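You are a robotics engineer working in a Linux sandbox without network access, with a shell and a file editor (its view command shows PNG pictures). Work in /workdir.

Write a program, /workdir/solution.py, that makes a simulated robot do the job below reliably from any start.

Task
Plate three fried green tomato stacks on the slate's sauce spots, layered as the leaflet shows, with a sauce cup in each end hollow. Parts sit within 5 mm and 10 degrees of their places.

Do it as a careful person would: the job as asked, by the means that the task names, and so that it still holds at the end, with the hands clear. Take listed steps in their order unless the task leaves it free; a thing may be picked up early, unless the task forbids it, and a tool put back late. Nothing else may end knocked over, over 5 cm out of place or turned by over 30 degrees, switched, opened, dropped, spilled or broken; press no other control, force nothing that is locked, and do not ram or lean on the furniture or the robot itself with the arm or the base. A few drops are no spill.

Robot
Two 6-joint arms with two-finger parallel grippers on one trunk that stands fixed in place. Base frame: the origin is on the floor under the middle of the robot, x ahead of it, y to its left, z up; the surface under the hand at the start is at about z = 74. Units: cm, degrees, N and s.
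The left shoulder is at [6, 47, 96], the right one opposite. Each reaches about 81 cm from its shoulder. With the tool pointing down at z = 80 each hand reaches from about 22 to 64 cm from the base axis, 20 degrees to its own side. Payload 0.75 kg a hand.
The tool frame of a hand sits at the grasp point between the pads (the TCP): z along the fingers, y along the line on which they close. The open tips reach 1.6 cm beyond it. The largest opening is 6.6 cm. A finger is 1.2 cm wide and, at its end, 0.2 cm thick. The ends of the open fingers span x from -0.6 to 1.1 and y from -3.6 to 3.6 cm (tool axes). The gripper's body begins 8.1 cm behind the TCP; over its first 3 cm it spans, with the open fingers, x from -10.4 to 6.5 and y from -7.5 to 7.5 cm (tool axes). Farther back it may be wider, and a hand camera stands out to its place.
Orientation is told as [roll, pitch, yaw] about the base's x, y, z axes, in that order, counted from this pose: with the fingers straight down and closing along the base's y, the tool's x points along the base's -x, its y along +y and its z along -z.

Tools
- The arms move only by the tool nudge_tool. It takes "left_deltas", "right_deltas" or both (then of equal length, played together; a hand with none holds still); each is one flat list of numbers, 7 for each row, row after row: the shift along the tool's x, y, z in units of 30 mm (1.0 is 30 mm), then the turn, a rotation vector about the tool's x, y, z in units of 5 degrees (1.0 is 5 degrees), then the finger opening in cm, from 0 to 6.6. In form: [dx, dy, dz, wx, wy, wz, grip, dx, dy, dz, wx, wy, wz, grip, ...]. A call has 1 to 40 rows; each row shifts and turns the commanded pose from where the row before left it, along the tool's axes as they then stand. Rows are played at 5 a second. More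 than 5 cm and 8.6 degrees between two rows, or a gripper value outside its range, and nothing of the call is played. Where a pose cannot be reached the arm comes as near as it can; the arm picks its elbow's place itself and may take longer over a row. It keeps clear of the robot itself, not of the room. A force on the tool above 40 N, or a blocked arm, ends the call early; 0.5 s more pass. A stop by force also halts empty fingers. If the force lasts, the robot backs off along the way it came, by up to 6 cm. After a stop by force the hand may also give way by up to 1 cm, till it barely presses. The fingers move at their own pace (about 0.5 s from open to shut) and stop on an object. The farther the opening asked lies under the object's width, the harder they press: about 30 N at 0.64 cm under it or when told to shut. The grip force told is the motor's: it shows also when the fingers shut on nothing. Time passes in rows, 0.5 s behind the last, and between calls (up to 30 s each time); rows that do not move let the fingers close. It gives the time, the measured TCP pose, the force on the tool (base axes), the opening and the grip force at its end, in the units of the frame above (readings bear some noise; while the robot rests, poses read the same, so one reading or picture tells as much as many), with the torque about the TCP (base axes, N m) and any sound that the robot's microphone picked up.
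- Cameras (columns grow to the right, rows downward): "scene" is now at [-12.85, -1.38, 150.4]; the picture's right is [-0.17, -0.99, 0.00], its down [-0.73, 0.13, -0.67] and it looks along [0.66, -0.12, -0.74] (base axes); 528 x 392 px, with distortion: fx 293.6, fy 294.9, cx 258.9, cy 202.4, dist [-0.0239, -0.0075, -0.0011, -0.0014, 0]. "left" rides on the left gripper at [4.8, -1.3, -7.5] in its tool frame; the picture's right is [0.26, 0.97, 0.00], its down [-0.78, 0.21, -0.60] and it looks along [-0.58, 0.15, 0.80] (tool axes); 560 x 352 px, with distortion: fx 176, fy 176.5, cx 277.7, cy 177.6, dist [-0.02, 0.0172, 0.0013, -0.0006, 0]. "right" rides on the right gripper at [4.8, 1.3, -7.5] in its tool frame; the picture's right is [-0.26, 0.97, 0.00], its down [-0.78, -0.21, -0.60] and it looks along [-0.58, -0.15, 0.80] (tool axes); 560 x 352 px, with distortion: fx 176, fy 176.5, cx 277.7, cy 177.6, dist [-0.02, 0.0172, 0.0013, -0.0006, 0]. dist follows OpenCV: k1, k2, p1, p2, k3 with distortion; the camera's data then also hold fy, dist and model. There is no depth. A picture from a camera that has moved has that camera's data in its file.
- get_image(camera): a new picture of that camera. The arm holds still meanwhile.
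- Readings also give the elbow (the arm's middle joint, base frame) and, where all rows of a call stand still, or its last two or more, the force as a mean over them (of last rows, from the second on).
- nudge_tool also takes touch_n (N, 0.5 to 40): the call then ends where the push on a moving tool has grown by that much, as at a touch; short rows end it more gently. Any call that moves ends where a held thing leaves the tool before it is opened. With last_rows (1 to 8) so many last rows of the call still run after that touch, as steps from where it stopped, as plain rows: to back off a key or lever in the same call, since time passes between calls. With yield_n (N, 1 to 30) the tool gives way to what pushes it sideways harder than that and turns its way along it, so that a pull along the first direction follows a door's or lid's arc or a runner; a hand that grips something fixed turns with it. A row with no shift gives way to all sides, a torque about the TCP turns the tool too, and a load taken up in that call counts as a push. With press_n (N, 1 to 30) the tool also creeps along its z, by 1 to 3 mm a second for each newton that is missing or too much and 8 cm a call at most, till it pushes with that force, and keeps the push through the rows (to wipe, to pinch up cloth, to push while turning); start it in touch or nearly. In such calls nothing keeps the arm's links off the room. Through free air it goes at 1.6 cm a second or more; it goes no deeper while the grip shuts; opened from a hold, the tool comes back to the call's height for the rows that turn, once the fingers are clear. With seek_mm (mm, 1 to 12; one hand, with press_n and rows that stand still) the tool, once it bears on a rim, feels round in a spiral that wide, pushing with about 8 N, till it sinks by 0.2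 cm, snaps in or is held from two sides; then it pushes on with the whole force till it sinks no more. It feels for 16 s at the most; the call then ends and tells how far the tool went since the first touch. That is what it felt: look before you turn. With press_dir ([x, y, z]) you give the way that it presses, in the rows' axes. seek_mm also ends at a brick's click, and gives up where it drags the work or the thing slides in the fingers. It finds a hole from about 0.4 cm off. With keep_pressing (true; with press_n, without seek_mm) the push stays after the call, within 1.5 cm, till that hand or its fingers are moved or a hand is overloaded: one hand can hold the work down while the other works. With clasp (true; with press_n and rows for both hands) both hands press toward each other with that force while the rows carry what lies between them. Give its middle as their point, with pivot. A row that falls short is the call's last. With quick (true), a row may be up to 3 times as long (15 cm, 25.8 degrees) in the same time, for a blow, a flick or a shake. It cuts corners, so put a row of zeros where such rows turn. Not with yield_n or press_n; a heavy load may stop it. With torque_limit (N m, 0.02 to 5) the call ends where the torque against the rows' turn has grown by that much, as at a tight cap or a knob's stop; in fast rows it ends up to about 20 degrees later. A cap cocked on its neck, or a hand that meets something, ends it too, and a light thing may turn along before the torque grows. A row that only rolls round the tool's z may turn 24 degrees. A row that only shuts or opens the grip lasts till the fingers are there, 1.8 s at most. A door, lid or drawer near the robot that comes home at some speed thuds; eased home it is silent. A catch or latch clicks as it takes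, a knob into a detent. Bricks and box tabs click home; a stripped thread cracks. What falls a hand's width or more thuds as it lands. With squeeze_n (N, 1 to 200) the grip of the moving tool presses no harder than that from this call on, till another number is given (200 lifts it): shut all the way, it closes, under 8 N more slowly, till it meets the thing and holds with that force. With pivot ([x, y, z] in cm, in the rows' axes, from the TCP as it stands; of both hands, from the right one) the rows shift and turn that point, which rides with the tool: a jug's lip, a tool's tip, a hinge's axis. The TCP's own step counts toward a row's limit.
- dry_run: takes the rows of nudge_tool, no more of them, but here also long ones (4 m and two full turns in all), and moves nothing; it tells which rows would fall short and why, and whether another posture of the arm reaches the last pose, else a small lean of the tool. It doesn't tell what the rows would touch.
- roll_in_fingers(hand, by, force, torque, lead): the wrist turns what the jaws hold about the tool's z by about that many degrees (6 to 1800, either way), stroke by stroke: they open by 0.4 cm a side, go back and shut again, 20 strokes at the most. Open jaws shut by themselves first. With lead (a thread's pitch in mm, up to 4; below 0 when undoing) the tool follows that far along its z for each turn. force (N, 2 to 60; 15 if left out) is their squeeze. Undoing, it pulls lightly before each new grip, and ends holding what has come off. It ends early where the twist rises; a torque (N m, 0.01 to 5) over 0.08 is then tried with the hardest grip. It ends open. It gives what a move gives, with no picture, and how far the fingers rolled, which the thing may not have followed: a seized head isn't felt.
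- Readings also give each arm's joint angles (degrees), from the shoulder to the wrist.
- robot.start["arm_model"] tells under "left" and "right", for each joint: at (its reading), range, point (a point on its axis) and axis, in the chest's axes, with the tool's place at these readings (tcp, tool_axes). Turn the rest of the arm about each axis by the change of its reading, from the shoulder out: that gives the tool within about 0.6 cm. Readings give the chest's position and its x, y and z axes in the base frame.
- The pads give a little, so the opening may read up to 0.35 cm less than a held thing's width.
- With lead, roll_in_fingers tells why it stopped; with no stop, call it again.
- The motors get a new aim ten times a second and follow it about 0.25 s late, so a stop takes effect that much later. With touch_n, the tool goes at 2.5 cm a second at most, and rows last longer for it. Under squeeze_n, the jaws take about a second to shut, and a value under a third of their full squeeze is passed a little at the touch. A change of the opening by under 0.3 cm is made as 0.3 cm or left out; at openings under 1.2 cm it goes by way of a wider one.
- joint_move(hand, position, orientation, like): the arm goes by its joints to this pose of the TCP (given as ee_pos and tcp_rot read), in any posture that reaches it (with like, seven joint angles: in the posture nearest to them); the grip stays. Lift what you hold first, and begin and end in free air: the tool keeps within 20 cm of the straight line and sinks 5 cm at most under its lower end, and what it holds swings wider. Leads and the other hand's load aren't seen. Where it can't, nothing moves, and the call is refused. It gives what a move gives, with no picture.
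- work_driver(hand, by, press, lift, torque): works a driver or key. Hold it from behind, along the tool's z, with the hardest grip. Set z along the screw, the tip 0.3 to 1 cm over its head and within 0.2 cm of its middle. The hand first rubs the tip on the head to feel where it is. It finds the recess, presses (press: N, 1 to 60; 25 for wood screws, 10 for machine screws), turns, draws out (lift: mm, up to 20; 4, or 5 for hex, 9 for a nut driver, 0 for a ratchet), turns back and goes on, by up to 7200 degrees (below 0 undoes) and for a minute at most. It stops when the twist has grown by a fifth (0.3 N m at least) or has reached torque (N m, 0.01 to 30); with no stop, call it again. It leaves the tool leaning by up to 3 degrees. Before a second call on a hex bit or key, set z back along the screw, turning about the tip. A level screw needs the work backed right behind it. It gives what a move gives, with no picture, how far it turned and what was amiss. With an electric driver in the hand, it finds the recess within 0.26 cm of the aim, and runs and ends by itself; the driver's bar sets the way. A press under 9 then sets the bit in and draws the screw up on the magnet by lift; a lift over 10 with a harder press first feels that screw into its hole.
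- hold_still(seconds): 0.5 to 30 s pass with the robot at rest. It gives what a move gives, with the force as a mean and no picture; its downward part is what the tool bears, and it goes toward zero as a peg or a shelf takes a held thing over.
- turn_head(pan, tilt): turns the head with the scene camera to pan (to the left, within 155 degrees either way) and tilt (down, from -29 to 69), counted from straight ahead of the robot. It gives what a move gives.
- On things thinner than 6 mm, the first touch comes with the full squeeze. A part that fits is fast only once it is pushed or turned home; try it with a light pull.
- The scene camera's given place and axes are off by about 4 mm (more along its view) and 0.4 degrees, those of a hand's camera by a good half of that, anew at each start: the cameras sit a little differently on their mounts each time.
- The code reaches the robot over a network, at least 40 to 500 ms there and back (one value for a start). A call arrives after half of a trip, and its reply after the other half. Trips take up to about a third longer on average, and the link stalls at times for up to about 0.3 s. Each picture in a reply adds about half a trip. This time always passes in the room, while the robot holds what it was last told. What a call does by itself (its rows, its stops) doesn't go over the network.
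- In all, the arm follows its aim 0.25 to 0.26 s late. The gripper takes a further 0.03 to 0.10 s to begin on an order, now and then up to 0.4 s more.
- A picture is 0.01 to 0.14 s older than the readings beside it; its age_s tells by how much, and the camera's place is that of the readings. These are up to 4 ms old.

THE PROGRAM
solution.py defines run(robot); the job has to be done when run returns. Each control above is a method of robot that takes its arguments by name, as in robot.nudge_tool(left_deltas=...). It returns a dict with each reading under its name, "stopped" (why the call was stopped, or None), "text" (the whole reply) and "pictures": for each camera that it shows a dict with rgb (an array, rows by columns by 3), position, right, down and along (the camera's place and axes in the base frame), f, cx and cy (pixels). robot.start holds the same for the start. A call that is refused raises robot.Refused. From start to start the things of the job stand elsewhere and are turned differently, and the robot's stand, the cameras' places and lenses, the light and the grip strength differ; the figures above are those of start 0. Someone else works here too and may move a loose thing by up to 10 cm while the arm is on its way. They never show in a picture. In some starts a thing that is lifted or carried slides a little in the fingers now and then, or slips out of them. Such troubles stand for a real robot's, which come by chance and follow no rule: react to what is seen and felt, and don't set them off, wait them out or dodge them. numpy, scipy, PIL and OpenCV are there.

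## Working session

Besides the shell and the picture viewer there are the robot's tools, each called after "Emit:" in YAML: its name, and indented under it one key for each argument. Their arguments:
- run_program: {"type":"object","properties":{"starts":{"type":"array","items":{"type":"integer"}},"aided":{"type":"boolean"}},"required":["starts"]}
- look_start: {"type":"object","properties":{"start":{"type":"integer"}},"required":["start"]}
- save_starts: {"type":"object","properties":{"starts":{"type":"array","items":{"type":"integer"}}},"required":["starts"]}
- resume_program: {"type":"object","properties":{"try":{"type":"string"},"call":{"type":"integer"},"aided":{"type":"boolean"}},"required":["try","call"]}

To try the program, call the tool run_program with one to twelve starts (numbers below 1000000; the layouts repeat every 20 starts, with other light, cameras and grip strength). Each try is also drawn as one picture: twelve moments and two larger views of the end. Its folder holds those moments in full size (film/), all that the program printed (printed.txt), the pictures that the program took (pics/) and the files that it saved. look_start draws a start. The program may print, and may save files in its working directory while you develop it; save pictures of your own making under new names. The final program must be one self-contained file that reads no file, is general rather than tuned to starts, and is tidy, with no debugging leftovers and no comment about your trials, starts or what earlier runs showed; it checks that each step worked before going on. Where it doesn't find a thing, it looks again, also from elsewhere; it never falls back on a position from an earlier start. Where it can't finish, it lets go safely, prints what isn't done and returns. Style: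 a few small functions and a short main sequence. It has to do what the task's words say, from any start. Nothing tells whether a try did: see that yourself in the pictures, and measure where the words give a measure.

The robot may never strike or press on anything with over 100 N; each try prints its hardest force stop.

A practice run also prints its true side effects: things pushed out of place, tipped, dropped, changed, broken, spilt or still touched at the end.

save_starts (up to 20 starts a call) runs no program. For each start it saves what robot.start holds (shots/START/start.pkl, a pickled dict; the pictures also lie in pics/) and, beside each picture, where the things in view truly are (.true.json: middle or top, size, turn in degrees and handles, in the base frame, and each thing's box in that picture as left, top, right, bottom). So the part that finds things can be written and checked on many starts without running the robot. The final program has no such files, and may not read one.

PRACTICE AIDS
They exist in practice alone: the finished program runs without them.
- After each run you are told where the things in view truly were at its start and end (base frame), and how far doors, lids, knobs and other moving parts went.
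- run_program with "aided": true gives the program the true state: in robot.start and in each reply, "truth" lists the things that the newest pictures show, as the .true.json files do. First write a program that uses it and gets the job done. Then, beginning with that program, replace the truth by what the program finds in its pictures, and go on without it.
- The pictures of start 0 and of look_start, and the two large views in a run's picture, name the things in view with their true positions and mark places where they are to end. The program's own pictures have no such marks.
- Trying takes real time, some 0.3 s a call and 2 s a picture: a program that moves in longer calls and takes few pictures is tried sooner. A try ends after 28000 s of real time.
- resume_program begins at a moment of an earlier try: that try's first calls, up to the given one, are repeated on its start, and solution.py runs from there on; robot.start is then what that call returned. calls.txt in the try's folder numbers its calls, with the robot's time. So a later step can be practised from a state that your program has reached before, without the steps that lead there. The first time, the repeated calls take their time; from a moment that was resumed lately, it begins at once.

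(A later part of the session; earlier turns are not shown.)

```bash
cd /workdir && ls && wc -l src/*.py && cat mk.sh && cat src/a_base.py src/b_view.py src/c_table.py
```

```text
S.pkl
__pycache__
a1.py
a2.py
ana.py
c1.py
common.py
dl.py
e1.py
e2.py
e3.py
ed.py
exp_base.py
fing.pkl
fing.py
fing2.py
fing3.py
fing4.py
hc.py
hs.py
j1.py
kin.py
lagfit.py
lay.py
lib.py
mk.sh
ov.py
p1.py
pics
q1.py
r1.py
rec.py
rect.py
runs
sheet.py
shots
shp.py
sl.py
solution.py
src
st.pkl
start0
t1.py
t2.py
t3.py
t4.py
tr.py
v
vis.py
  140 src/a_base.py
  197 src/b_view.py
  203 src/c_table.py
  172 src/d_arm.py
  118 src/e_plan.py
  299 src/f_work.py
  102 src/z_dev.py
 1231 total
#!/bin/sh
cd /workdir; cat src/[a-y]_*.py > solution.py; [ "$1" = final ] || cat src/z_dev.py >> solution.py; python3 -m py_compile solution.py && wc -l solution.py
"""Plate three fried green tomato stacks and two sauce cups on the slate.

The head camera maps the table; the hand cameras guide each grip and each placing by fitting the
known outlines of the parts and of the slate. Lengths are in cm, in the robot's base frame.
"""
from collections import namedtuple
from copy import copy
from itertools import product
from operator import itemgetter

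import cv2
import numpy as np
from scipy import ndimage
from scipy.spatial import cKDTree
from scipy.spatial.transform import Rotation

ORIGIN, UP = np.zeros(3), np.array([0.0, 0.0, 1.0])
TABLE = 74.0

# ---------------------------------------------------------------- the things of the job

# foot: radius at the base. tips: how far over the base the fingertips grip. squeeze: N.
Kind = namedtuple("Kind", "name radius height foot tips squeeze colour")
FRIED = Kind("fried tomato", 2.77, 1.36, 2.71, 0.3, 2.5, "fried")
MOZZARELLA = Kind("mozzarella", 2.46, 1.1, 2.45, 0.25, 2.5, "white")
HAM = Kind("ham", 2.56, 1.1, 2.48, 0.25, 2.5, "ham")
TOMATO = Kind("red tomato", 2.67, 1.1, 2.59, 0.25, 2.5, "red")
PIMENTO = Kind("pimento cheese", 2.46, 1.08, 2.35, 0.25, 2.5, "orange")
PICKLE = Kind("pickle", 1.55, 1.0, 1.49, 0.22, 2.5, "pickle")
CHERRY = Kind("cherry tomato half", 1.45, 1.74, 1.45, 0.2, 2.5, "yellow")
PINK_CUP = Kind("pink sauce cup", 2.82, 3.3, 2.42, 1.4, 5, "pink")
WHITE_CUP = Kind("white sauce cup", 2.82, 3.3, 2.42, 1.4, 5, "white")
CUPS = (PINK_CUP, WHITE_CUP)

# The leaflet's steps. Places are counted along the slate from its herb end: 0 and 4 are the
# hollows, 1 to 3 the sauce spots.
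RECIPE = [
    {1: FRIED, 2: FRIED, 3: FRIED},
    {1: MOZZARELLA, 2: HAM, 3: MOZZARELLA},
    {1: TOMATO, 2: PIMENTO, 3: TOMATO},
    {1: FRIED, 2: FRIED, 3: FRIED},
    {1: PICKLE, 2: CHERRY, 3: PICKLE},
    {0: PINK_CUP, 4: WHITE_CUP},
]

# The slate, in its own frame: x along it, away from the herbs, z up from the table.
SLATE_HALF = np.array([22.0, 6.8])
SLATE_TOP = 1.5
PLACES = np.array([[-17.8, 0, 1.15], [-9.5, 0, 1.56], [0, 0, 1.56], [9.5, 0, 1.56], [17.8, 0, 1.15]])
HOLLOW_RADIUS = 2.6
HERBS = np.array([-16.5, -5.0, SLATE_TOP])
TRAY_FLOOR, TRAY_RIM = 0.37, 1.5

# Colours as logarithms of red/green, blue/green and green, each less that of the table's wood.
TINTS = {
    "wood": (0, 0, 0), "blue": (-0.58, 0.68, -0.23), "teal": (-0.69, 0.45, 0.26),
    "slate": (-0.29, 0.49, -0.62), "spot": (0.03, 0.1, 0.24), "herb": (-0.77, -0.11, -0.04),
    "fried": (0.03, -0.27, 0.01), "white": (-0.29, 0.42, 0.52), "ham": (0.13, 0.44, 0.08),
    "red": (0.8, 0.16, -0.7), "orange": (0.24, -0.25, 0.04), "pickle": (-0.36, -0.21, 0.25),
    "yellow": (-0.08, -0.55, 0.28), "pink": (0.09, 0.22, 0.12),
}


class Setback(Exception):
    """A step did not work out; the job goes on from a fresh look at the table."""


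# ---------------------------------------------------------------- geometry

class Pose(namedtuple("Pose", "p R")):
    """A position and a rotation matrix."""

    def __matmul__(self, other):
        return Pose(self.apply(other.p), self.R @ other.R)

    def apply(self, points):
        return points @ self.R.T + self.p

    def inverse(self):
        return Pose(-self.p @ self.R, self.R.T)

    def shifted(self, by):
        return Pose(self.p + by, self.R)


def norm(v):
    return np.linalg.norm(v, axis=-1)


def unit(v):
    return v / (norm(v)[..., None] + 1e-12)


def turn(vector):
    return Rotation.from_rotvec(vector).as_matrix()


def turn_vector(R):
    return Rotation.from_matrix(R).as_rotvec()


def about(axis, degrees):
    return turn(np.eye(3)[axis] * np.radians(degrees))


def swing(start, end):
    """The least rotation that takes one direction to another."""
    cross = np.cross(start, end)
    return turn(unit(cross) * np.arctan2(norm(cross), start @ end))


def upright(base, yaw=0):
    return Pose(np.array(base, float), about(2, yaw))


def turned(pose, pivot, vector):
    """A pose turned about a point, both given in its own frame."""
    return pose @ Pose(pivot, turn(vector)) @ upright(-pivot)


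def tilt_of(pose):
    return np.degrees(np.arccos(min(pose.R[2, 2], 1)))


def mismatch(goal, pose, point):
    """The shift of a point and the turn that take a pose to the goal."""
    return np.r_[goal.apply(point) - pose.apply(point), turn_vector(goal.R @ pose.R.T)]


def circle(count):
    angle = np.linspace(0, 2 * np.pi, count, endpoint=False)
    return np.c_[np.cos(angle), np.sin(angle), np.zeros(count)]


def lattice(spans, step):
    """All points of a grid that reaches so far to either side along each axis."""
    ticks = [np.arange(-round(span / step), round(span / step) + 1) * step for span in spans]
    return np.stack(np.meshgrid(*ticks), -1).reshape(-1, len(spans))


# ---------------------------------------------------------------- outlines in pictures

def sample(image, pixels):
    flat = pixels.reshape(-1, 2).astype(np.float32)
    padded = np.resize(flat, (len(flat) // 1024 + 1, 1024, 2))
    values = cv2.remap(image, padded, None, cv2.INTER_LINEAR, borderMode=cv2.BORDER_REPLICATE)
    return values.reshape(-1, *image.shape[2:])[:len(flat)].reshape(pixels.shape[:-1] + image.shape[2:])


def camera_pose(picture):
    axes = np.array([picture["right"], picture["down"], picture["along"]], float).T
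    return Pose(np.array(picture["position"], float), Rotation.from_matrix(axes).as_matrix())


class View:
    """A picture, the pose of its camera, and a mask of the pixels that may be used."""

    def __init__(self, picture, camera):
        self.picture, self.camera, self.wood = picture, camera, None
        self.rgb = np.asarray(picture["rgb"], np.float32)
        self.lab = cv2.cvtColor(self.rgb / 255, cv2.COLOR_RGB2Lab)
        self.clear = np.pad(np.ones(np.array(self.rgb.shape[:2]) - 8, np.float32), 4)
        self.slopes = {}

    def within(self, frame):
        """The same view, for points that are given in another frame."""
        view = copy(self)
        view.camera = frame.inverse() @ self.camera
        return view

    def project(self, points):
        lens, local = self.picture, self.camera.inverse().apply(points)
        x, y = np.moveaxis(local[..., :2] / np.maximum(local[..., 2:], 0.1), -1, 0)
        k1, k2, p1, p2, k3 = lens["dist"]
        r = np.minimum(x * x + y * y, 4)
        radial = 1 + r * (k1 + r * (k2 + r * k3))
        return np.stack([lens["cx"] + lens["f"] * (x * radial + 2 * p1 * x * y + p2 * (r + 2 * x * x)),
                         lens["cy"] + lens["fy"] * (y * radial + p1 * (r + 2 * y * y) + 2 * p2 * x * y)], -1)

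    def cover(self, points):
        """Take the convex body with these corners out of the usable pixels."""
        hull = cv2.convexHull(np.int32(np.clip(self.project(points), -3000, 3000).round()))
        cv2.fillConvexPoly(self.clear, hull, 0)
        cv2.polylines(self.clear, [hull], True, 0, 7)

    def normals(self, points, tangents):
        pixels = self.project(points)
        along = unit(self.project(points + 0.01 * tangents) - pixels)
        return pixels, along[:, ::-1] * [1, -1]

    def slope(self, pixels, normals, blur):
        """The change of colour per pixel along the normals."""
        if blur not in self.slopes:
            soft = cv2.GaussianBlur(self.lab, (0, 0), blur)
            self.slopes[blur] = [cv2.Sobel(soft, cv2.CV_32F, x, 1 - x, ksize=1) / 2 for x in (1, 0)]
        across, down = self.slopes[blur]
        return sample(across, pixels) * normals[..., :1] + sample(down, pixels) * normals[..., 1:]

    def contrast(self, points, tangents, shifts, blur):
        """For each shift, how well the shifted outline lies on edges of the picture (0 to 1)."""
        normals = self.normals(points, tangents)[1]
        pixels = self.project(points + shifts[:, None])
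        edge, clear = norm(self.slope(pixels, normals, blur)) * blur, sample(self.clear, pixels)
        least = 0.8 * clear.sum(1).max() + 1
        return (edge / (edge + 3) * clear).sum(1) / np.maximum(clear.sum(1), least)

    def edges(self, points, tangents, reach):
        """For each point: pixels to the edge beside it, its strength, pixels per cm of a shift."""
        pixels, normals = self.normals(points, tangents)
        steps = np.arange(-reach - 0.5, reach + 0.6, 0.5)
        rays, side = pixels[:, None] + normals[:, None] * steps[:, None], normals[:, None, ::-1] * [1, -1]
        edge = norm(sum(self.slope(rays + k * side, normals[:, None], 0.8) for k in range(-2, 3)) / 5)
        peaks = edge[:, 1:-1] * (edge[:, 1:-1] >= edge[:, 2:]) * (edge[:, 1:-1] > edge[:, :-2])
        best = (peaks * np.exp(-0.5 * (steps[1:-1] / reach) ** 2)).argmax(1) + 1
        before, top, after = (edge[np.arange(len(best)), best + k] for k in (-1, 0, 1))
        found = peaks.max(1) > 0
        miss = steps[best] + found * 0.25 * (before - after) / np.minimum(before - 2 * top + after, -1e-6)
        usable = found * (sample(self.clear, pixels + normals * miss[:, None]) > 0.99)
        gain = [((self.project(points + 1e-3 * e) - pixels) * normals).sum(1) / 1e-3 for e in np.eye(3)]
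        return miss, usable * np.clip((top - 0.7) / 4, 0, 1), np.stack(gain, 1)


def search(view, shape, pose, shifts, blur, count=1):
    """The few best of these shifts of a shape along its own axes, each with its score."""
    view, best = view.within(pose), []
    points, tangents, weights = shape(view.camera.p)
    scores = view.contrast(points[weights > 0.5], tangents[weights > 0.5], shifts, blur)
    while len(best) < count and scores.max() >= 0:
        best.append((scores.max(), shifts[scores.argmax()]))
        scores[norm(shifts - best[-1][1]) < 0.4] = -1
    return best


def fit(view, shape, guess, pivot, spread, reaches, start=(0, 0, 0, 0, 0, 0)):
    """Shift and turn a shape about a pivot till its outline lies on the picture's edges.

    spread tells how far the guess may be off along its own axes: three shifts, three turns in degrees.
    Returns the pose and the share of the visible outline that the picture bears out.
    """
    view, change = view.within(guess), np.array(start, float)
    stiffness = 1 / np.r_[spread[:3], np.radians(spread[3:])] ** 2
    for reach in reaches:
        pose = turned(upright(change[:3]), pivot, change[3:])
        points, tangents, weights = shape(pose.inverse().apply(view.camera.p))
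        points = pose.apply(points)
        miss, strength, gain = view.edges(points, tangents @ pose.R.T, reach)
        trust = 0.4 * weights * strength / (1 + (miss / (0.35 * reach)) ** 2)
        J = np.c_[gain, np.cross(points - pivot - change[:3], gain)]
        change += np.linalg.solve(J.T * trust @ J + np.diag(stiffness), J.T @ (trust * miss) - stiffness * change)
    visible = weights * sample(view.clear, view.project(points))
    support = visible @ (np.minimum(3 * strength, 1) * (abs(miss) < 1.2)) / max(visible.sum(), 15)
    return turned(guess @ upright(change[:3]), pivot, change[3:]), support


def part_shape(kind, squash=1.0):
    """A round part's outline as seen from an eye: points, tangents and weights in its own frame.

    Fingers squash a soft part along its y, and it bulges along its x.
    """
    out, stretch = circle(48), np.array([squash ** -0.7, squash, 1])
    tangents = unit(np.cross(UP, out) * stretch)

    def outline(eye):
        rounding = kind.radius if kind is CHERRY else 0
        rim = out * (kind.radius - rounding) + UP * (kind.height - rounding)
        sight, foot = eye / stretch - rim, out * kind.foot + 0.05 * UP
        facing = (sight * out).sum(1) / sight[:, 2]
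        if rounding:
            dome = rim + rounding * unit(out - UP * facing[:, None])
            return np.where(facing[:, None] > 0, foot, dome) * stretch, tangents, np.ones(len(out))
        low = (facing > 0.15 + (kind.radius - kind.foot) / kind.height) & (kind not in CUPS)
        flesh = slice(0, len(out) * (kind is PICKLE), 2)
        points = np.vstack([rim, foot[low], rim[flesh] * [0.78, 0.78, 1]])
        return points * stretch, np.vstack([tangents, tangents[low], tangents[flesh]]), np.ones(len(points))
    return outline


def part_corners(kind):
    ring = circle(24) * (kind.radius + 0.1)
    return np.vstack([ring, ring + UP * kind.height])


def slate_shape(tops):
    """The slate's sides, hollows and sauce spots, less what piles of these heights hide."""
    out, angle = circle(60), np.linspace(0, 2 * np.pi, 60, endpoint=False)
    spot = out * (3.71 + 0.143 * np.cos(4 * angle) - 0.072 * np.cos(10 * angle))[:, None]
    spot_tangents = unit(np.roll(spot, -1, 0) - np.roll(spot, 1, 0))

    def outline(eye):
        lines = [(spot + PLACES[k], spot_tangents, 1) for k in (1, 2, 3)]
        lines += [(out[::2] * HOLLOW_RADIUS + [PLACES[k, 0], 0, SLATE_TOP], np.cross(UP, out[::2]), 0.3) for k in (0, 4)]
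        for axis, sign in product((0, 1), (1, -1)):
            along, across = np.eye(3)[axis], np.eye(3)[1 - axis] * sign
            steps = np.arange(0.6 - SLATE_HALF[axis], SLATE_HALF[axis] - 0.5, 0.8)[:, None]
            side, tangents = steps * along + across * SLATE_HALF[1 - axis], np.tile(along, (len(steps), 1))
            faces_eye = eye @ across > SLATE_HALF[1 - axis] + 2
            lines += [(side + UP * SLATE_TOP, tangents, 0.2 if faces_eye else 1), (side, tangents, 1.0 * faces_eye)]
        points, tangents = (np.vstack([line[k] for line in lines]) for k in (0, 1))
        weights = np.concatenate([np.full(len(line[0]), float(line[2])) for line in lines])
        sight = (eye - points)[:, :2] / (eye - points)[:, 2:]
        for place, top in zip(PLACES, tops):
            if top > place[2]:
                gap = (place - points)[:, :2]
                rise = np.clip((gap * sight).sum(1) / (sight * sight).sum(1), 0, top + 0.2 - points[:, 2])
                weights[norm(gap - rise[:, None] * sight) < 3.15] = 0
        weights[norm((points - HERBS) / [5.5, 2.2, 9]) < 1] *= 0.3
        return points, tangents, weights
    return outline


# Edges of the finger at +y as (x, distance outward from the opening, z) in the tool frame,
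# each with the number of points taken on it.
FINGER_EDGES = [((0.90, 0.41, 1.22), (1.64, 1.91, -2.36), 14), ((0.67, 0.01, 1.63), (0.22, 0.0, 1.60), 4),
                ((-0.41, 0.07, 0.85), (-2.19, 0.56, -4.14), 16), ((1.50, 0.78, -5.55), (0.42, 0.76, -5.57), 6)]
FINGER_CORNERS = np.array([[-0.05, 0, 1.6], [0.9, 0, 1.6], [0.8, 0.2, 1.7], [1.75, 2.15, -2.9], [2.6, 0.6, -5.2],
                           [2.6, 2.6, -5.2], [-2.6, 0.6, -5.3], [-2.6, 2.6, -5.3], [2.0, 0.7, -5.8]])


def both_fingers(points, opening):
    return [(points + [0, opening / 2, 0]) * [1, side, 1] for side in (1, -1)]


def finger_shape(opening):
    line = np.vstack([np.linspace(*edge) for edge in FINGER_EDGES])
    way = np.vstack([np.tile(np.subtract(end, start), (count, 1)) for start, end, count in FINGER_EDGES])
    points, tangents = np.vstack(both_fingers(line, opening)), unit(np.vstack(both_fingers(way, 0)))
    return lambda eye: (points, tangents, np.ones(len(points)))


def fit_mount(picture, mount, opening):
    """The hand camera's true pose in the tool frame, from where it sees the fingers."""
    view, shape, tool = View(picture, mount), finger_shape(opening), upright(ORIGIN)
    shift = search(view, shape, tool, lattice((0.8, 0.8, 0.8), 0.08), 1.5)[0][1]
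    tool, support = fit(view, shape, tool, mount.p, (0.3, 0.3, 0.3, 0.2, 0.2, 0.2), (4, 3, 2, 2), np.r_[shift, 0, 0, 0])
    return tool.inverse() @ mount, support


# ---------------------------------------------------------------- the map of the table

CELL = 0.4
GRID = np.stack(np.meshgrid(np.arange(20, 76, CELL), np.arange(-78, 76, CELL), [0.0], indexing="ij"), -1)[:, :, 0]
Part = namedtuple("Part", "kind pose")


def cell_of(point):
    index = np.round((point[..., :2] - GRID[0, 0, :2]) / CELL).astype(int)
    return tuple(np.moveaxis(np.clip(index, 0, np.array(GRID.shape[:2]) - 1), -1, 0))


def from_above(view, image, z):
    return sample(image, view.project(GRID + z * UP))


def tint(rgb):
    red, green, blue = np.moveaxis(np.log(rgb + 1), -1, 0)
    return np.stack([red - green, blue - green, green], -1)


def wood_colour(rgb):
    """The colour of the table's wood, which most of these pixels show."""
    rgb = rgb[(rgb[..., 0] > rgb[..., 1]) & (rgb[..., 1] > 1.1 * rgb[..., 2])]
    wood = np.median(rgb, 0)
    for _ in range(3):
        wood = np.median(rgb[norm((tint(rgb) - tint(wood)) * [1, 1, 0.4]) < 0.15], 0)
    return wood


def colour_shares(rgb, wood):
    """For each colour of TINTS, how well each pixel matches it, compared with its best match."""
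    seen, odds = tint(rgb), {}
    for name, (red, blue, level) in TINTS.items():
        colour = wood * np.exp(level + np.array([red, 0, blue]))
        glare = max(colour.max() - 240, 0) / 380
        expected = tint(np.minimum(colour + glare * np.maximum(255 - colour, 0), 250))
        width = np.array([0.07, 0.09, 0.22]) * (2.2 if name == "red" else 1)
        odds[name] = (1 + (((seen - expected) / width) ** 2).sum(-1) / 8) ** -5.5
    best = np.max(list(odds.values()), 0) + 1e-4
    return {name: np.float32(odd / best) for name, odd in odds.items()}


def blob_scores(share, gap, inner=0.0):
    """How much more of a colour lies within an outline than round it; gap is the distance beyond it."""
    inside, around = gap < -inner, (gap > 0.4) & (gap < 1.4)
    kernel = np.float32(inside / inside.sum() - around / around.sum())
    return cv2.filter2D(share, -1, kernel, borderType=cv2.BORDER_REPLICATE)


def kernel_points(reach):
    ticks = np.arange(-round(reach / CELL), round(reach / CELL) + 1) * CELL
    return np.stack(np.meshgrid(ticks, ticks, [0.0], indexing="ij"), -1)[:, :, 0]


def slate_gap(points):
    """How far points in the slate's frame lie beyond its outline."""
    return (abs(points[..., :2]) - SLATE_HALF).max(-1)


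def filled(corners):
    return cv2.fillConvexPoly(np.zeros(GRID.shape[:2], np.uint8), np.int32(np.round(corners)), 1) > 0


def distance_from(points):
    """For each cell of the map, how far the nearest of these points is."""
    elsewhere = np.ones(GRID.shape[:2], bool)
    elsewhere[cell_of(np.array(points))] = False
    return CELL * ndimage.distance_transform_edt(elsewhere)


def big_patches(mask, area):
    labels, count = ndimage.label(mask)
    return [labels == k for k in range(1, count + 1) if (labels == k).sum() * CELL ** 2 > area]


class Table:
    """What lies where: the slate and its piles, the loose parts, and the height of all the rest."""

    def __init__(self, robot):
        self.robot = robot
        self.slate = None
        self.piles = [[] for _ in PLACES]
        self.loose = []
        self.last_seen = {}
        self.relays = []
        self.lost = None
        self.failed_grips = []
        self.empty_spots = []

    def tops(self):
        return PLACES[:, 2] + [sum(kind.height for kind in pile) for pile in self.piles]

    def seat(self, place):
        """Where the next part's base belongs at a place of the slate."""
        return self.slate.apply(np.r_[PLACES[place, :2], self.tops()[place]])

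    def steps_left(self):
        """For each step of the leaflet, the places and kinds that are still to be done."""
        return [[(place, kind) for place, kind in step.items()
                 if len(self.piles[place]) <= sum(place in earlier for earlier in RECIPE[:layer])]
                for layer, step in enumerate(RECIPE)]

    def missing(self):
        return sum(self.steps_left(), [])

    def look(self):
        picture = self.robot.get_image(camera="scene")["pictures"]["scene"]
        view = View(picture, camera_pose(picture))
        top = from_above(view, view.rgb, TABLE)
        wood = wood_colour(top[15:100, 50:-50])
        shares = colour_shares(view.rgb, wood)
        self.find_slate(view, shares)
        self.map_floors(view, shares)
        self.map_surroundings(tint(top) - tint(wood))
        self.find_parts(view, shares)

    def find_slate(self, view, shares):
        dark, points = from_above(view, shares["slate"], TABLE + 1), kernel_points(25)
        scores = np.array([blob_scores(dark, slate_gap(points @ about(2, yaw)), 0.3) for yaw in range(0, 180, 4)])
        herbs_near = ndimage.maximum_filter(cv2.blur(from_above(view, shares["herb"], TABLE + 2), (5, 5)), round(42 / CELL))
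        step, row, column = np.unravel_index(np.argmax(scores + 0.3 * herbs_near), scores.shape)
        slate = upright(GRID[row, column] + TABLE * UP, 4 * step)
        herbs = [sample(shares["herb"], view.project(slate.apply(HERBS * [end, end, 1] + lattice((4, 1, 0), 0.5)))).mean()
                 for end in (1, -1)]
        slate = slate @ upright(ORIGIN, 180 * np.argmax(herbs))
        slate, support = fit(view, slate_shape(self.tops()), slate, ORIGIN, (1, 1, 1e-3, 1e-3, 1e-3, 3), (5, 4, 3, 2, 2))
        if scores.max() < 0.3 or support < 0.4:
            raise Setback("the slate is not in sight")
        if self.slate is None or norm(slate.apply(PLACES) - self.slate.apply(PLACES)).max() > 0.6:
            self.slate = slate

    def map_floors(self, view, shares):
        """The height of the table, the trays and the slate, without and with the trays' rims."""
        self.floor, rims = np.full(GRID.shape[:2], TABLE), np.zeros(GRID.shape[:2], bool)
        for colour in ("blue", "teal"):
            mask = from_above(view, shares[colour], TABLE + 1) > 0.7
            for patch in big_patches(ndimage.binary_closing(mask), 100):
                tray = filled(cv2.boxPoints(cv2.minAreaRect(np.float32(np.argwhere(patch)[:, ::-1]))))
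                self.floor[tray] = TABLE + TRAY_FLOOR
                rims |= tray & ~ndimage.binary_erosion(tray, iterations=2)
                for kind in {kind for _, kind in self.missing() if (kind in (FRIED, *CUPS)) == (colour == "blue")}:
                    self.last_seen.setdefault(kind, GRID[tray])
        self.floor[slate_gap(self.slate.inverse().apply(GRID)) < 0] = TABLE + SLATE_TOP
        self.relief = np.where(rims, TABLE + TRAY_RIM, self.floor)

    def map_surroundings(self, tints):
        """Mark the bare wood; give heights to what else stands about, such as the leaning leaflet."""
        self.bare = (tints[..., 0] - tints[..., 1] > -0.36) & (tints[..., 2] > -0.6) & (self.floor == TABLE)
        other = ~self.bare & ~ndimage.binary_dilation(self.floor > TABLE, iterations=3)
        behind = (GRID[..., 0] > self.slate.p[0] + 16) & (abs(GRID[..., 1] - self.slate.p[1]) < 15)
        for patch in big_patches(ndimage.binary_opening(other, iterations=3), 60):
            if (patch & behind).any():
                patch = filled(cv2.convexHull(np.int32(np.argwhere(patch)[:, ::-1])))
                self.relief[patch] = TABLE + 3 * CELL * np.cumsum(patch, 0)[patch]
            else:
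                self.relief[patch] = TABLE + 1.5
            self.bare &= ~patch

    def find_parts(self, view, shares):
        """Find the parts still to be placed by colour and size, rather near where they last were."""
        for place, top in zip(PLACES, self.tops()):
            if top > place[2]:
                view.cover(self.slate.apply(place + np.vstack([2.2 * circle(16) + z * UP for z in (0, top - place[2])])))
        wanted, self.loose = [kind for _, kind in self.missing()], []
        for kind in sorted(set(wanted), key=lambda kind: (-kind.radius, kind.name)):
            z = TABLE + TRAY_FLOOR + kind.height * (0.6 if kind is CHERRY else 0.9)
            gap = norm(kernel_points(kind.radius + 1.6)) - kind.radius
            scores = blob_scores(from_above(view, shares[kind.colour] * view.clear, z), gap, 0.2) * (self.relief < TABLE + 2)
            scores[self.near_piles(2.8)] = 0
            for spot in (spot.pose.p for spot in self.empty_spots if spot.kind is kind):
                scores[norm((GRID - spot)[..., :2]) < 2.5] -= 0.3
            remote = distance_from(self.last_seen.get(kind, [self.slate.p]))
            for _ in range(wanted.count(kind)):
                for other in self.loose:
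                    scores[norm((GRID - other.pose.p)[..., :2]) < 0.75 * (kind.radius + other.kind.radius)] = 0
                cell = np.unravel_index(np.argmax(scores - 0.015 * remote - 9 * (scores < 0.25)), scores.shape)
                if scores[cell] >= 0.25:
                    sight = GRID[cell] + z * UP - view.camera.p
                    base = GRID[cell] + self.floor[cell] * UP + (self.floor[cell] - TABLE - TRAY_FLOOR) * sight * [1, 1, 0] / sight[2]
                    shift = search(view, part_shape(kind), upright(base), lattice((0.6, 0.6, 0), 0.1), 0.8)[0][1]
                    self.loose.append(Part(kind, upright(base + shift)))
            found = [part.pose.p for part in self.loose if part.kind is kind]
            if len(found) == wanted.count(kind):
                self.last_seen[kind] = found

    def near_piles(self, distance):
        gaps = [norm((GRID - self.seat(place))[..., :2]) for place, pile in enumerate(self.piles) if pile]
        return np.min(gaps + [np.full(GRID.shape[:2], np.inf)], 0) < distance

    def heights(self, without=()):
        """The height of everything on the table but some of the loose parts."""
        heights = self.relief.copy()
        columns = [(part.pose.p, part.kind.radius, part.kind.height) for part in self.loose
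                   if not any(part is other for other in without)]
        columns += [(self.seat(place) - layer * UP, kind.radius, 0) for place, pile in enumerate(self.piles)
                    for kind, layer in zip(pile[::-1], np.cumsum([0] + [kind.height for kind in pile[::-1]]))]
        for base, radius, height in columns:
            under = norm((GRID - base)[..., :2]) < radius
            heights[under] = np.maximum(heights[under], base[2] + height)
        return heights
```

```bash
cd /workdir && cat src/d_arm.py src/e_plan.py
```

```text
# ---------------------------------------------------------------- the arms

UPPER_ARM, FOREARM, HAND = 30.594, 30.0, 19.97
REACH, BODY_FRONT = 57.5, 26.0
FINGERS_DOWN = np.diag([-1.0, 1.0, -1.0])
FLANGE = np.array([[0, 0, 1.0], [0, 1, 0], [-1, 0, 0]])
WIDEST = 6.6
ERROR_SPREAD = np.array([1, 1, 1, 2, 2, 2, 0.5, 0.5, 0.2])


def between(start, end, step, degrees=7.5):
    """Even steps from one pose to another, the first left out."""
    spin = turn_vector(end.R @ start.R.T)
    count = int(max(norm(end.p - start.p) / step, np.degrees(norm(spin)) / degrees)) + 1
    return [Pose(start.p + t * (end.p - start.p), turn(t * spin) @ start.R) for t in np.arange(1, count + 1) / count]


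class Arm:
    """One arm, steered joint by joint so that the joints' friction can be allowed for.

    The readings are off by errors of the joints' zeros and by a shift, which the hand camera finds.
    """

    def __init__(self, robot, name):
        self.robot, self.name, self.side = robot, name, 1 if name == "left" else -1
        self.shoulder = np.array([6, 47.0 * self.side, 96])
        self.errors, self.doubt = np.zeros(9), np.diag(ERROR_SPREAD ** 2)
        self.friction = np.array([[0.17, 0.88, 0.4, 0.25, 0.4, 0.35], [-0.13, -0.35, -0.3, -0.25, -0.4, -0.35]])
        self.grip, self.load, self.command, self.mount, self.wood = WIDEST, None, None, None, None
        reading = self.note(robot.start)
        self.told_mount = reading.inverse() @ camera_pose(robot.start["pictures"][name])

    def note(self, reply):
        R = Rotation.from_euler("xyz", reply[self.name + "_tcp_rot"], degrees=True).as_matrix()
        reading = Pose(np.array(reply[self.name + "_ee_pos"], float), R @ FINGERS_DOWN)
        self.angles = self.joints(reading)[0]
        self.opening, self.posture = reply[self.name + "_width"], reply[self.name + "_joint angles"]
        return reading

    def tool(self, angles):
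        """The pose that is read at these joint angles."""
        upper = about(2, angles[0]) @ about(1, angles[1])
        fore = upper @ about(1, angles[2])
        hand = fore @ Rotation.from_euler("XYX", angles[3:], degrees=True).as_matrix()
        return Pose(self.shoulder + UPPER_ARM * upper[:, 0] + FOREARM * fore[:, 0] + HAND * hand[:, 0], hand @ FLANGE)

    def joints(self, reading):
        """The joint angles at which a pose is read, and the wrist's distance from the shoulder."""
        wrist = reading.p - HAND * reading.R[:, 2] - self.shoulder
        span = norm(wrist)
        bend = np.arccos(np.clip((span ** 2 - UPPER_ARM ** 2 - FOREARM ** 2) / (2 * UPPER_ARM * FOREARM), -1, 1))
        waist = np.arctan2(wrist[1], wrist[0])
        lift = -np.arcsin(wrist[2] / span) - np.arctan2(FOREARM * np.sin(bend), UPPER_ARM + FOREARM * np.cos(bend))
        M = Rotation.from_euler("ZY", [waist, lift + bend]).as_matrix().T @ reading.R @ FLANGE.T
        return np.degrees([waist, lift, bend, np.arctan2(M[1, 0], -M[2, 0]), np.arccos(np.clip(M[0, 0], -1, 1)),
                           np.arctan2(M[0, 1], M[0, 2])]), span

    @property
    def pose(self):
        """The hand's true pose."""
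        return self.tool(self.angles + self.errors[:6]).shifted(self.errors[6:])

    def solve(self, pose):
        return self.joints(pose.shifted(-self.errors[6:]))[0] - self.errors[:6]

    def jacobian(self, point):
        """How a point of the tool shifts and the tool turns with a degree of each joint."""
        angles = self.angles + self.errors[:6]
        return 10 * np.array([mismatch(self.tool(angles + 0.1 * e), self.tool(angles), point) for e in np.eye(6)]).T

    def correct(self, pose):
        """Bring the errors into line with a sighted pose of the hand (a Kalman step)."""
        self.doubt += np.diag(0.15 * ERROR_SPREAD) ** 2
        J = np.c_[self.jacobian(ORIGIN), np.eye(6, 3)]
        gain = self.doubt @ J.T @ np.linalg.inv(J @ self.doubt @ J.T + np.diag([1e-5] * 3 + [1e-6] * 3))
        self.doubt -= gain @ J @ self.doubt
        for _ in range(2):
            self.errors += gain @ mismatch(pose, self.pose, ORIGIN)

    def strain(self, pose):
        """A cost for a pose: it grows toward full stretch, the robot's body and a straight or rolled wrist."""
        angles, span = self.joints(pose)
        room = min(REACH - span, pose.p[0] - BODY_FRONT - 2 * abs(pose.R[0, 1]) - 8 * max(pose.R[0, 2], 0))
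        awkward = (angles[3] / 70) ** 2 + (angles[5] / 130) ** 4 + (max(35 - angles[4], 0) / 12) ** 2
        return awkward + max(1 - room, 0) ** 2 if room > -1.5 else np.inf

    def lag(self, angles):
        """Degrees by which each joint rests beyond its command, after turning back and after turning forward."""
        upper, fore = np.cos(np.radians([angles[1], angles[1] + angles[2]]))
        return self.friction + np.outer([1, 0.35], [0, 1.8 * upper + 0.75 * fore, 0.5 * fore, 0, 0, 0])

    def jump(self, pose):
        """Go to a pose by the joints, after which the commanded pose is known again."""
        target = self.solve(pose)
        command = target - np.choose(target > self.angles, self.lag(target))
        aim, self.command = self.tool(command), None
        angles = Rotation.from_matrix(aim.R @ FINGERS_DOWN).as_euler("xyz", degrees=True)
        self.note(self.robot.joint_move(hand=self.name, position=aim.p.tolist(), orientation=angles.tolist(),
                                        like=list(self.posture)))
        self.command = command

    def play(self, commands, **options):
        """Run through these joint commands."""
        rows, at = [], self.tool(self.command)
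        for command in commands:
            for pose in between(at, self.tool(command), 4.8, 8.4):
                step, at = at.inverse() @ pose, pose
                rows.append([*step.p / 3, *np.degrees(turn_vector(step.R)) / 5, self.grip])
        self.command = None
        for first in range(0, len(rows), 40):
            reply = self.robot.nudge_tool(**{self.name + "_deltas": np.ravel(rows[first:first + 40]).tolist()}, **options)
            self.note(reply)
            if reply["stopped"] or "out of reach" in reply["text"]:
                raise Setback(f"the {self.name} arm was stopped: {reply['stopped'] or 'out of reach'}")
        self.command = commands[-1]

    def drive(self, targets):
        """Take the joints through these angles, each command leading by the joint's lag.

        The last command lies midway between the lags, where friction holds the joints still.
        """
        angles, commands = self.angles, [self.command]
        way, run_up = np.zeros(6, int), np.zeros(6)
        for target in targets:
            moving = abs(target - angles) > 0.05
            forward = np.where(moving, target > angles, way).astype(int)
            run_up = run_up * (forward == way) + moving * abs(target - angles)
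            commands.append(np.where(moving, target - np.choose(forward, self.lag(target)), commands[-1]))
            way, angles = forward, np.where(moving, target, angles)
        self.play(commands[1:] + 3 * commands[-1:] + [angles - self.lag(angles).mean(0)])
        self.friction[way, range(6)] += 0.2 * (run_up > 0.5) * np.clip(self.angles - angles, -0.6, 0.6)

    def follow(self, poses):
        self.drive([self.solve(pose) for pose in poses])

    def go(self, pose, step=1.2):
        self.follow(between(self.pose, pose, step))

    def trim(self, goal, point, across, below, above, attempts=4):
        """Bring a point of the tool to where the goal pose has it, with the few joints that do it best."""
        weights = np.array([1, 1, 1, 3, 3, 1])
        for _ in range(attempts):
            miss = weights * mismatch(goal, self.pose, point)
            if norm(miss[:2]) < across and -above < miss[2] < below:
                break
            J, options = weights[:, None] * self.jacobian(point), []
            for used in map(np.array, list(product((0, 1), repeat=6))[1:]):
                turns = np.linalg.lstsq(J * used, miss, rcond=None)[0] * used
                scatter = used * np.where(turns < 0, [0.2, 0.4, 0.25, 0.2, 0.2, 0.2], 0.2)
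                options.append((norm(J @ turns - miss) ** 2 + norm(J[:3].T) ** 2 @ scatter ** 2, turns))
            self.drive([self.angles + min(options, key=lambda option: option[0])[1]])

    def set_grip(self, opening, **options):
        self.grip = float(min(opening, WIDEST))
        self.play(2 * [self.command], **options)

    def look(self):
        """A picture from the hand camera, placed by the hand's true pose, with the fingers masked."""
        picture = self.robot.get_image(camera=self.name)["pictures"][self.name]
        self.angles = self.joints(camera_pose(picture) @ self.told_mount.inverse())[0]
        if self.mount is None:
            mount, support = fit_mount(picture, self.told_mount, self.opening)
            if support < 0.7:
                raise Setback(f"the {self.name} camera does not show its fingers clearly")
            self.mount = mount
        view = View(picture, self.pose @ self.mount)
        view.wood = self.wood
        for corners in both_fingers(np.vstack([FINGER_CORNERS, [[3, 9, -6], [-9, 9, -7]]]), self.opening):
            view.cover(self.pose.apply(corners))
        return view


# ---------------------------------------------------------------- choosing grips and ways

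LEANS = (0, 8, 14, 20, 25, 30)
YAWS = range(-85, 86, 5)
Move = namedtuple("Move", "cost arm part hold grip seat place")


def nominal_hold(kind, lean):
    """A gripped part's pose in the frame of the hand. The fingers lean along the part's x."""
    R = (about(1, -lean) @ FINGERS_DOWN).T
    up, point = R[:, 2], np.array([0.4, 0, 1.6 - 0.8 * kind.tips])
    return Pose(point - (kind.tips + (point - FINGER_CORNERS[1]) @ up) * up, R)


def open_for(kind):
    return min(2 * kind.radius + 1.4, WIDEST)


def hand_points(opening):
    """Points on the fingers and on the gripper's body, and the gap that each should keep."""
    finger = np.array([(x, out, 1.6 - back) for back in (0, 0.8, 2, 3.5, 5)
                       for x in (0.9 + 0.19 * back, -0.37 * back) for out in (0, 0.2 + 0.43 * back)])
    body = [(x, y, -8.1) for x in (-10.4, -5, 1, 6.5) for y in (-7.5, -3, 3, 7.5)] + [(6.3, y, -6) for y in (-2.8, 0, 2.8)]
    points = np.vstack([*both_fingers(finger, opening), body])
    return points, np.where(points[:, 2] > -5, 0.35, 0.7)


class Site:
    """A spot where a part is taken or set down, with the obstacles round it."""

    def __init__(self, table, part):
        self.part, self.heights, self.failed = part, table.heights([part]), table.failed_grips
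        near = norm((GRID - part.pose.p)[..., :2]) < 18
        levels = part.pose.p[2] + part.kind.tips + 0.1 + np.arange(0, 15, 0.5)
        self.obstacles = cKDTree(np.vstack([GRID[near & (self.heights > z)] + z * UP for z in levels] + [ORIGIN]))

    def best_pose(self, arm, hold):
        """The cost of the best yaw for a hand with this hold, and the part's pose with that yaw."""
        points, gaps = hand_points(open_for(self.part.kind))
        options = [(np.inf, None)]
        for pose in (self.part.pose @ upright(ORIGIN, yaw) for yaw in YAWS):
            hand = pose @ hold.inverse()
            cost, placed = arm.strain(hand), hand.apply(points)
            if cost < np.inf:
                crowding = np.exp(-self.obstacles.query(placed, distance_upper_bound=4)[0] / gaps)
                cost += 15 * crowding.max() + 2 * crowding.sum()
                cost += 15 * max((self.heights[cell_of(placed)] - placed[:, 2]).max(), 0)
                cost += 3 * sum(norm(pose.p - grip.p) < 2 and pose.R[:, 1] @ grip.R[:, 1] > 0.95 for grip in self.failed)
                options.append((cost, pose))
        return min(options, key=itemgetter(0))


def best_move(arm, sources, target, place):
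    """The best way for one arm to take a part from one of the sources to the target."""
    moves = [Move(np.inf, arm, None, None, None, None, place)]
    for lean in LEANS:
        hold = nominal_hold(target.part.kind, lean)
        cost, seat = target.best_pose(arm, hold)
        for source in sources if cost < np.inf else ():
            more, grip = source.best_pose(arm, hold)
            moves.append(Move(cost + more + (lean / 20) ** 2, arm, source.part, hold, grip, seat, place))
    return min(moves, key=itemgetter(0))


def free_spots(table, kind, arms):
    """A few spots of bare table with room for a part, best within reach of these arms first."""
    room = CELL * ndimage.distance_transform_edt(table.bare & (table.heights() == TABLE)) - kind.radius
    edge = CELL * np.cumsum(table.bare, 0) - kind.radius
    span = np.max([norm((GRID - arm.shoulder)[..., :2]) for arm in arms], 0)
    cost = np.maximum(span - 52, 0) / 5 + 8 * np.exp(-room / 0.8) + 8 * np.exp(-edge / 1.5)
    cost += np.maximum(40 - span, 0) + np.maximum(BODY_FRONT + 2.5 - GRID[..., 0], 0) ** 2 + 99 * (room < 0.8)
    for _ in range(3):
        cell = np.unravel_index(cost.argmin(), cost.shape)
        if cost[cell] < 99:
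            yield Site(table, Part(kind, upright(GRID[cell] + TABLE * UP)))
        cost[norm(GRID - GRID[cell]) < 4] += 99


def plan(table, arms, parts, place):
    """The next move of one of these parts toward a place: straight there, or to where an arm takes it anew."""
    kind, sources = parts[0].kind, [Site(table, part) for part in parts]
    target = Site(table, Part(kind, upright(table.seat(place))))
    best = min((best_move(arm, sources, target, place) for arm in arms), key=itemgetter(0))
    handed_over = any(norm(part.pose.p - spot) < 2 for part in parts for spot in table.relays)
    if best.cost > (1000 if handed_over else 8):
        for spot, (giver, taker) in product(free_spots(table, kind, arms), (arms, arms[::-1])):
            onward = best_move(taker, [spot], target, place)
            if onward.cost < best.cost:
                first = best_move(giver, sources, spot, None)
                best = min(best, first._replace(cost=first.cost + onward.cost + 3), key=itemgetter(0))
    if best.part is None:
        raise Setback(f"the {kind.name} or its place is out of reach")
    return best


def route(arm, table, end, margin):
    """Poses that lead the hand to the end, low but clear of everything, and not over the piles."""
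    heights = ndimage.maximum_filter(table.heights(), 7)
    points = hand_points(arm.opening)[0]
    if arm.load:
        points = np.vstack([points, arm.load.pose.apply(part_corners(arm.load.kind)[:24:2])])
    line, options = [arm.pose, *between(arm.pose, end, 2.0 if arm.load else 3.5)], []
    way = np.linspace(0, 1, len(line))
    length = way * norm((end.p - arm.pose.p)[:2])
    for bow in (0, -5, -10, -15, 5):
        poses = [pose.shifted([bow * np.sin(np.pi * t), 0, 0]) for pose, t in zip(line, way)]
        hands = np.array([pose.apply(points) for pose in poses])
        lack = (heights[cell_of(hands)] + margin - hands[..., 2]).max(1)
        rise = np.maximum((lack - 0.7 * abs(length - length[:, None])).max(1), 0)
        poses = [pose.shifted(up * UP) for pose, up in zip(poses, rise)]
        over_piles = sum(norm((pose.p - table.seat(place))[:2]) < 6 for pose in poses if arm.load
                         for place, pile in enumerate(table.piles) if pile and norm((end.p - table.seat(place))[:2]) > 4)
        strain = max(min(arm.strain(pose), 50) for pose in poses)
        options.append((abs(bow) / 8 + rise.mean() + strain + over_piles, poses))
    poses = min(options, key=lambda option: option[0])[1]
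    return poses[1:] + between(poses[-1], end, 1.5)
```

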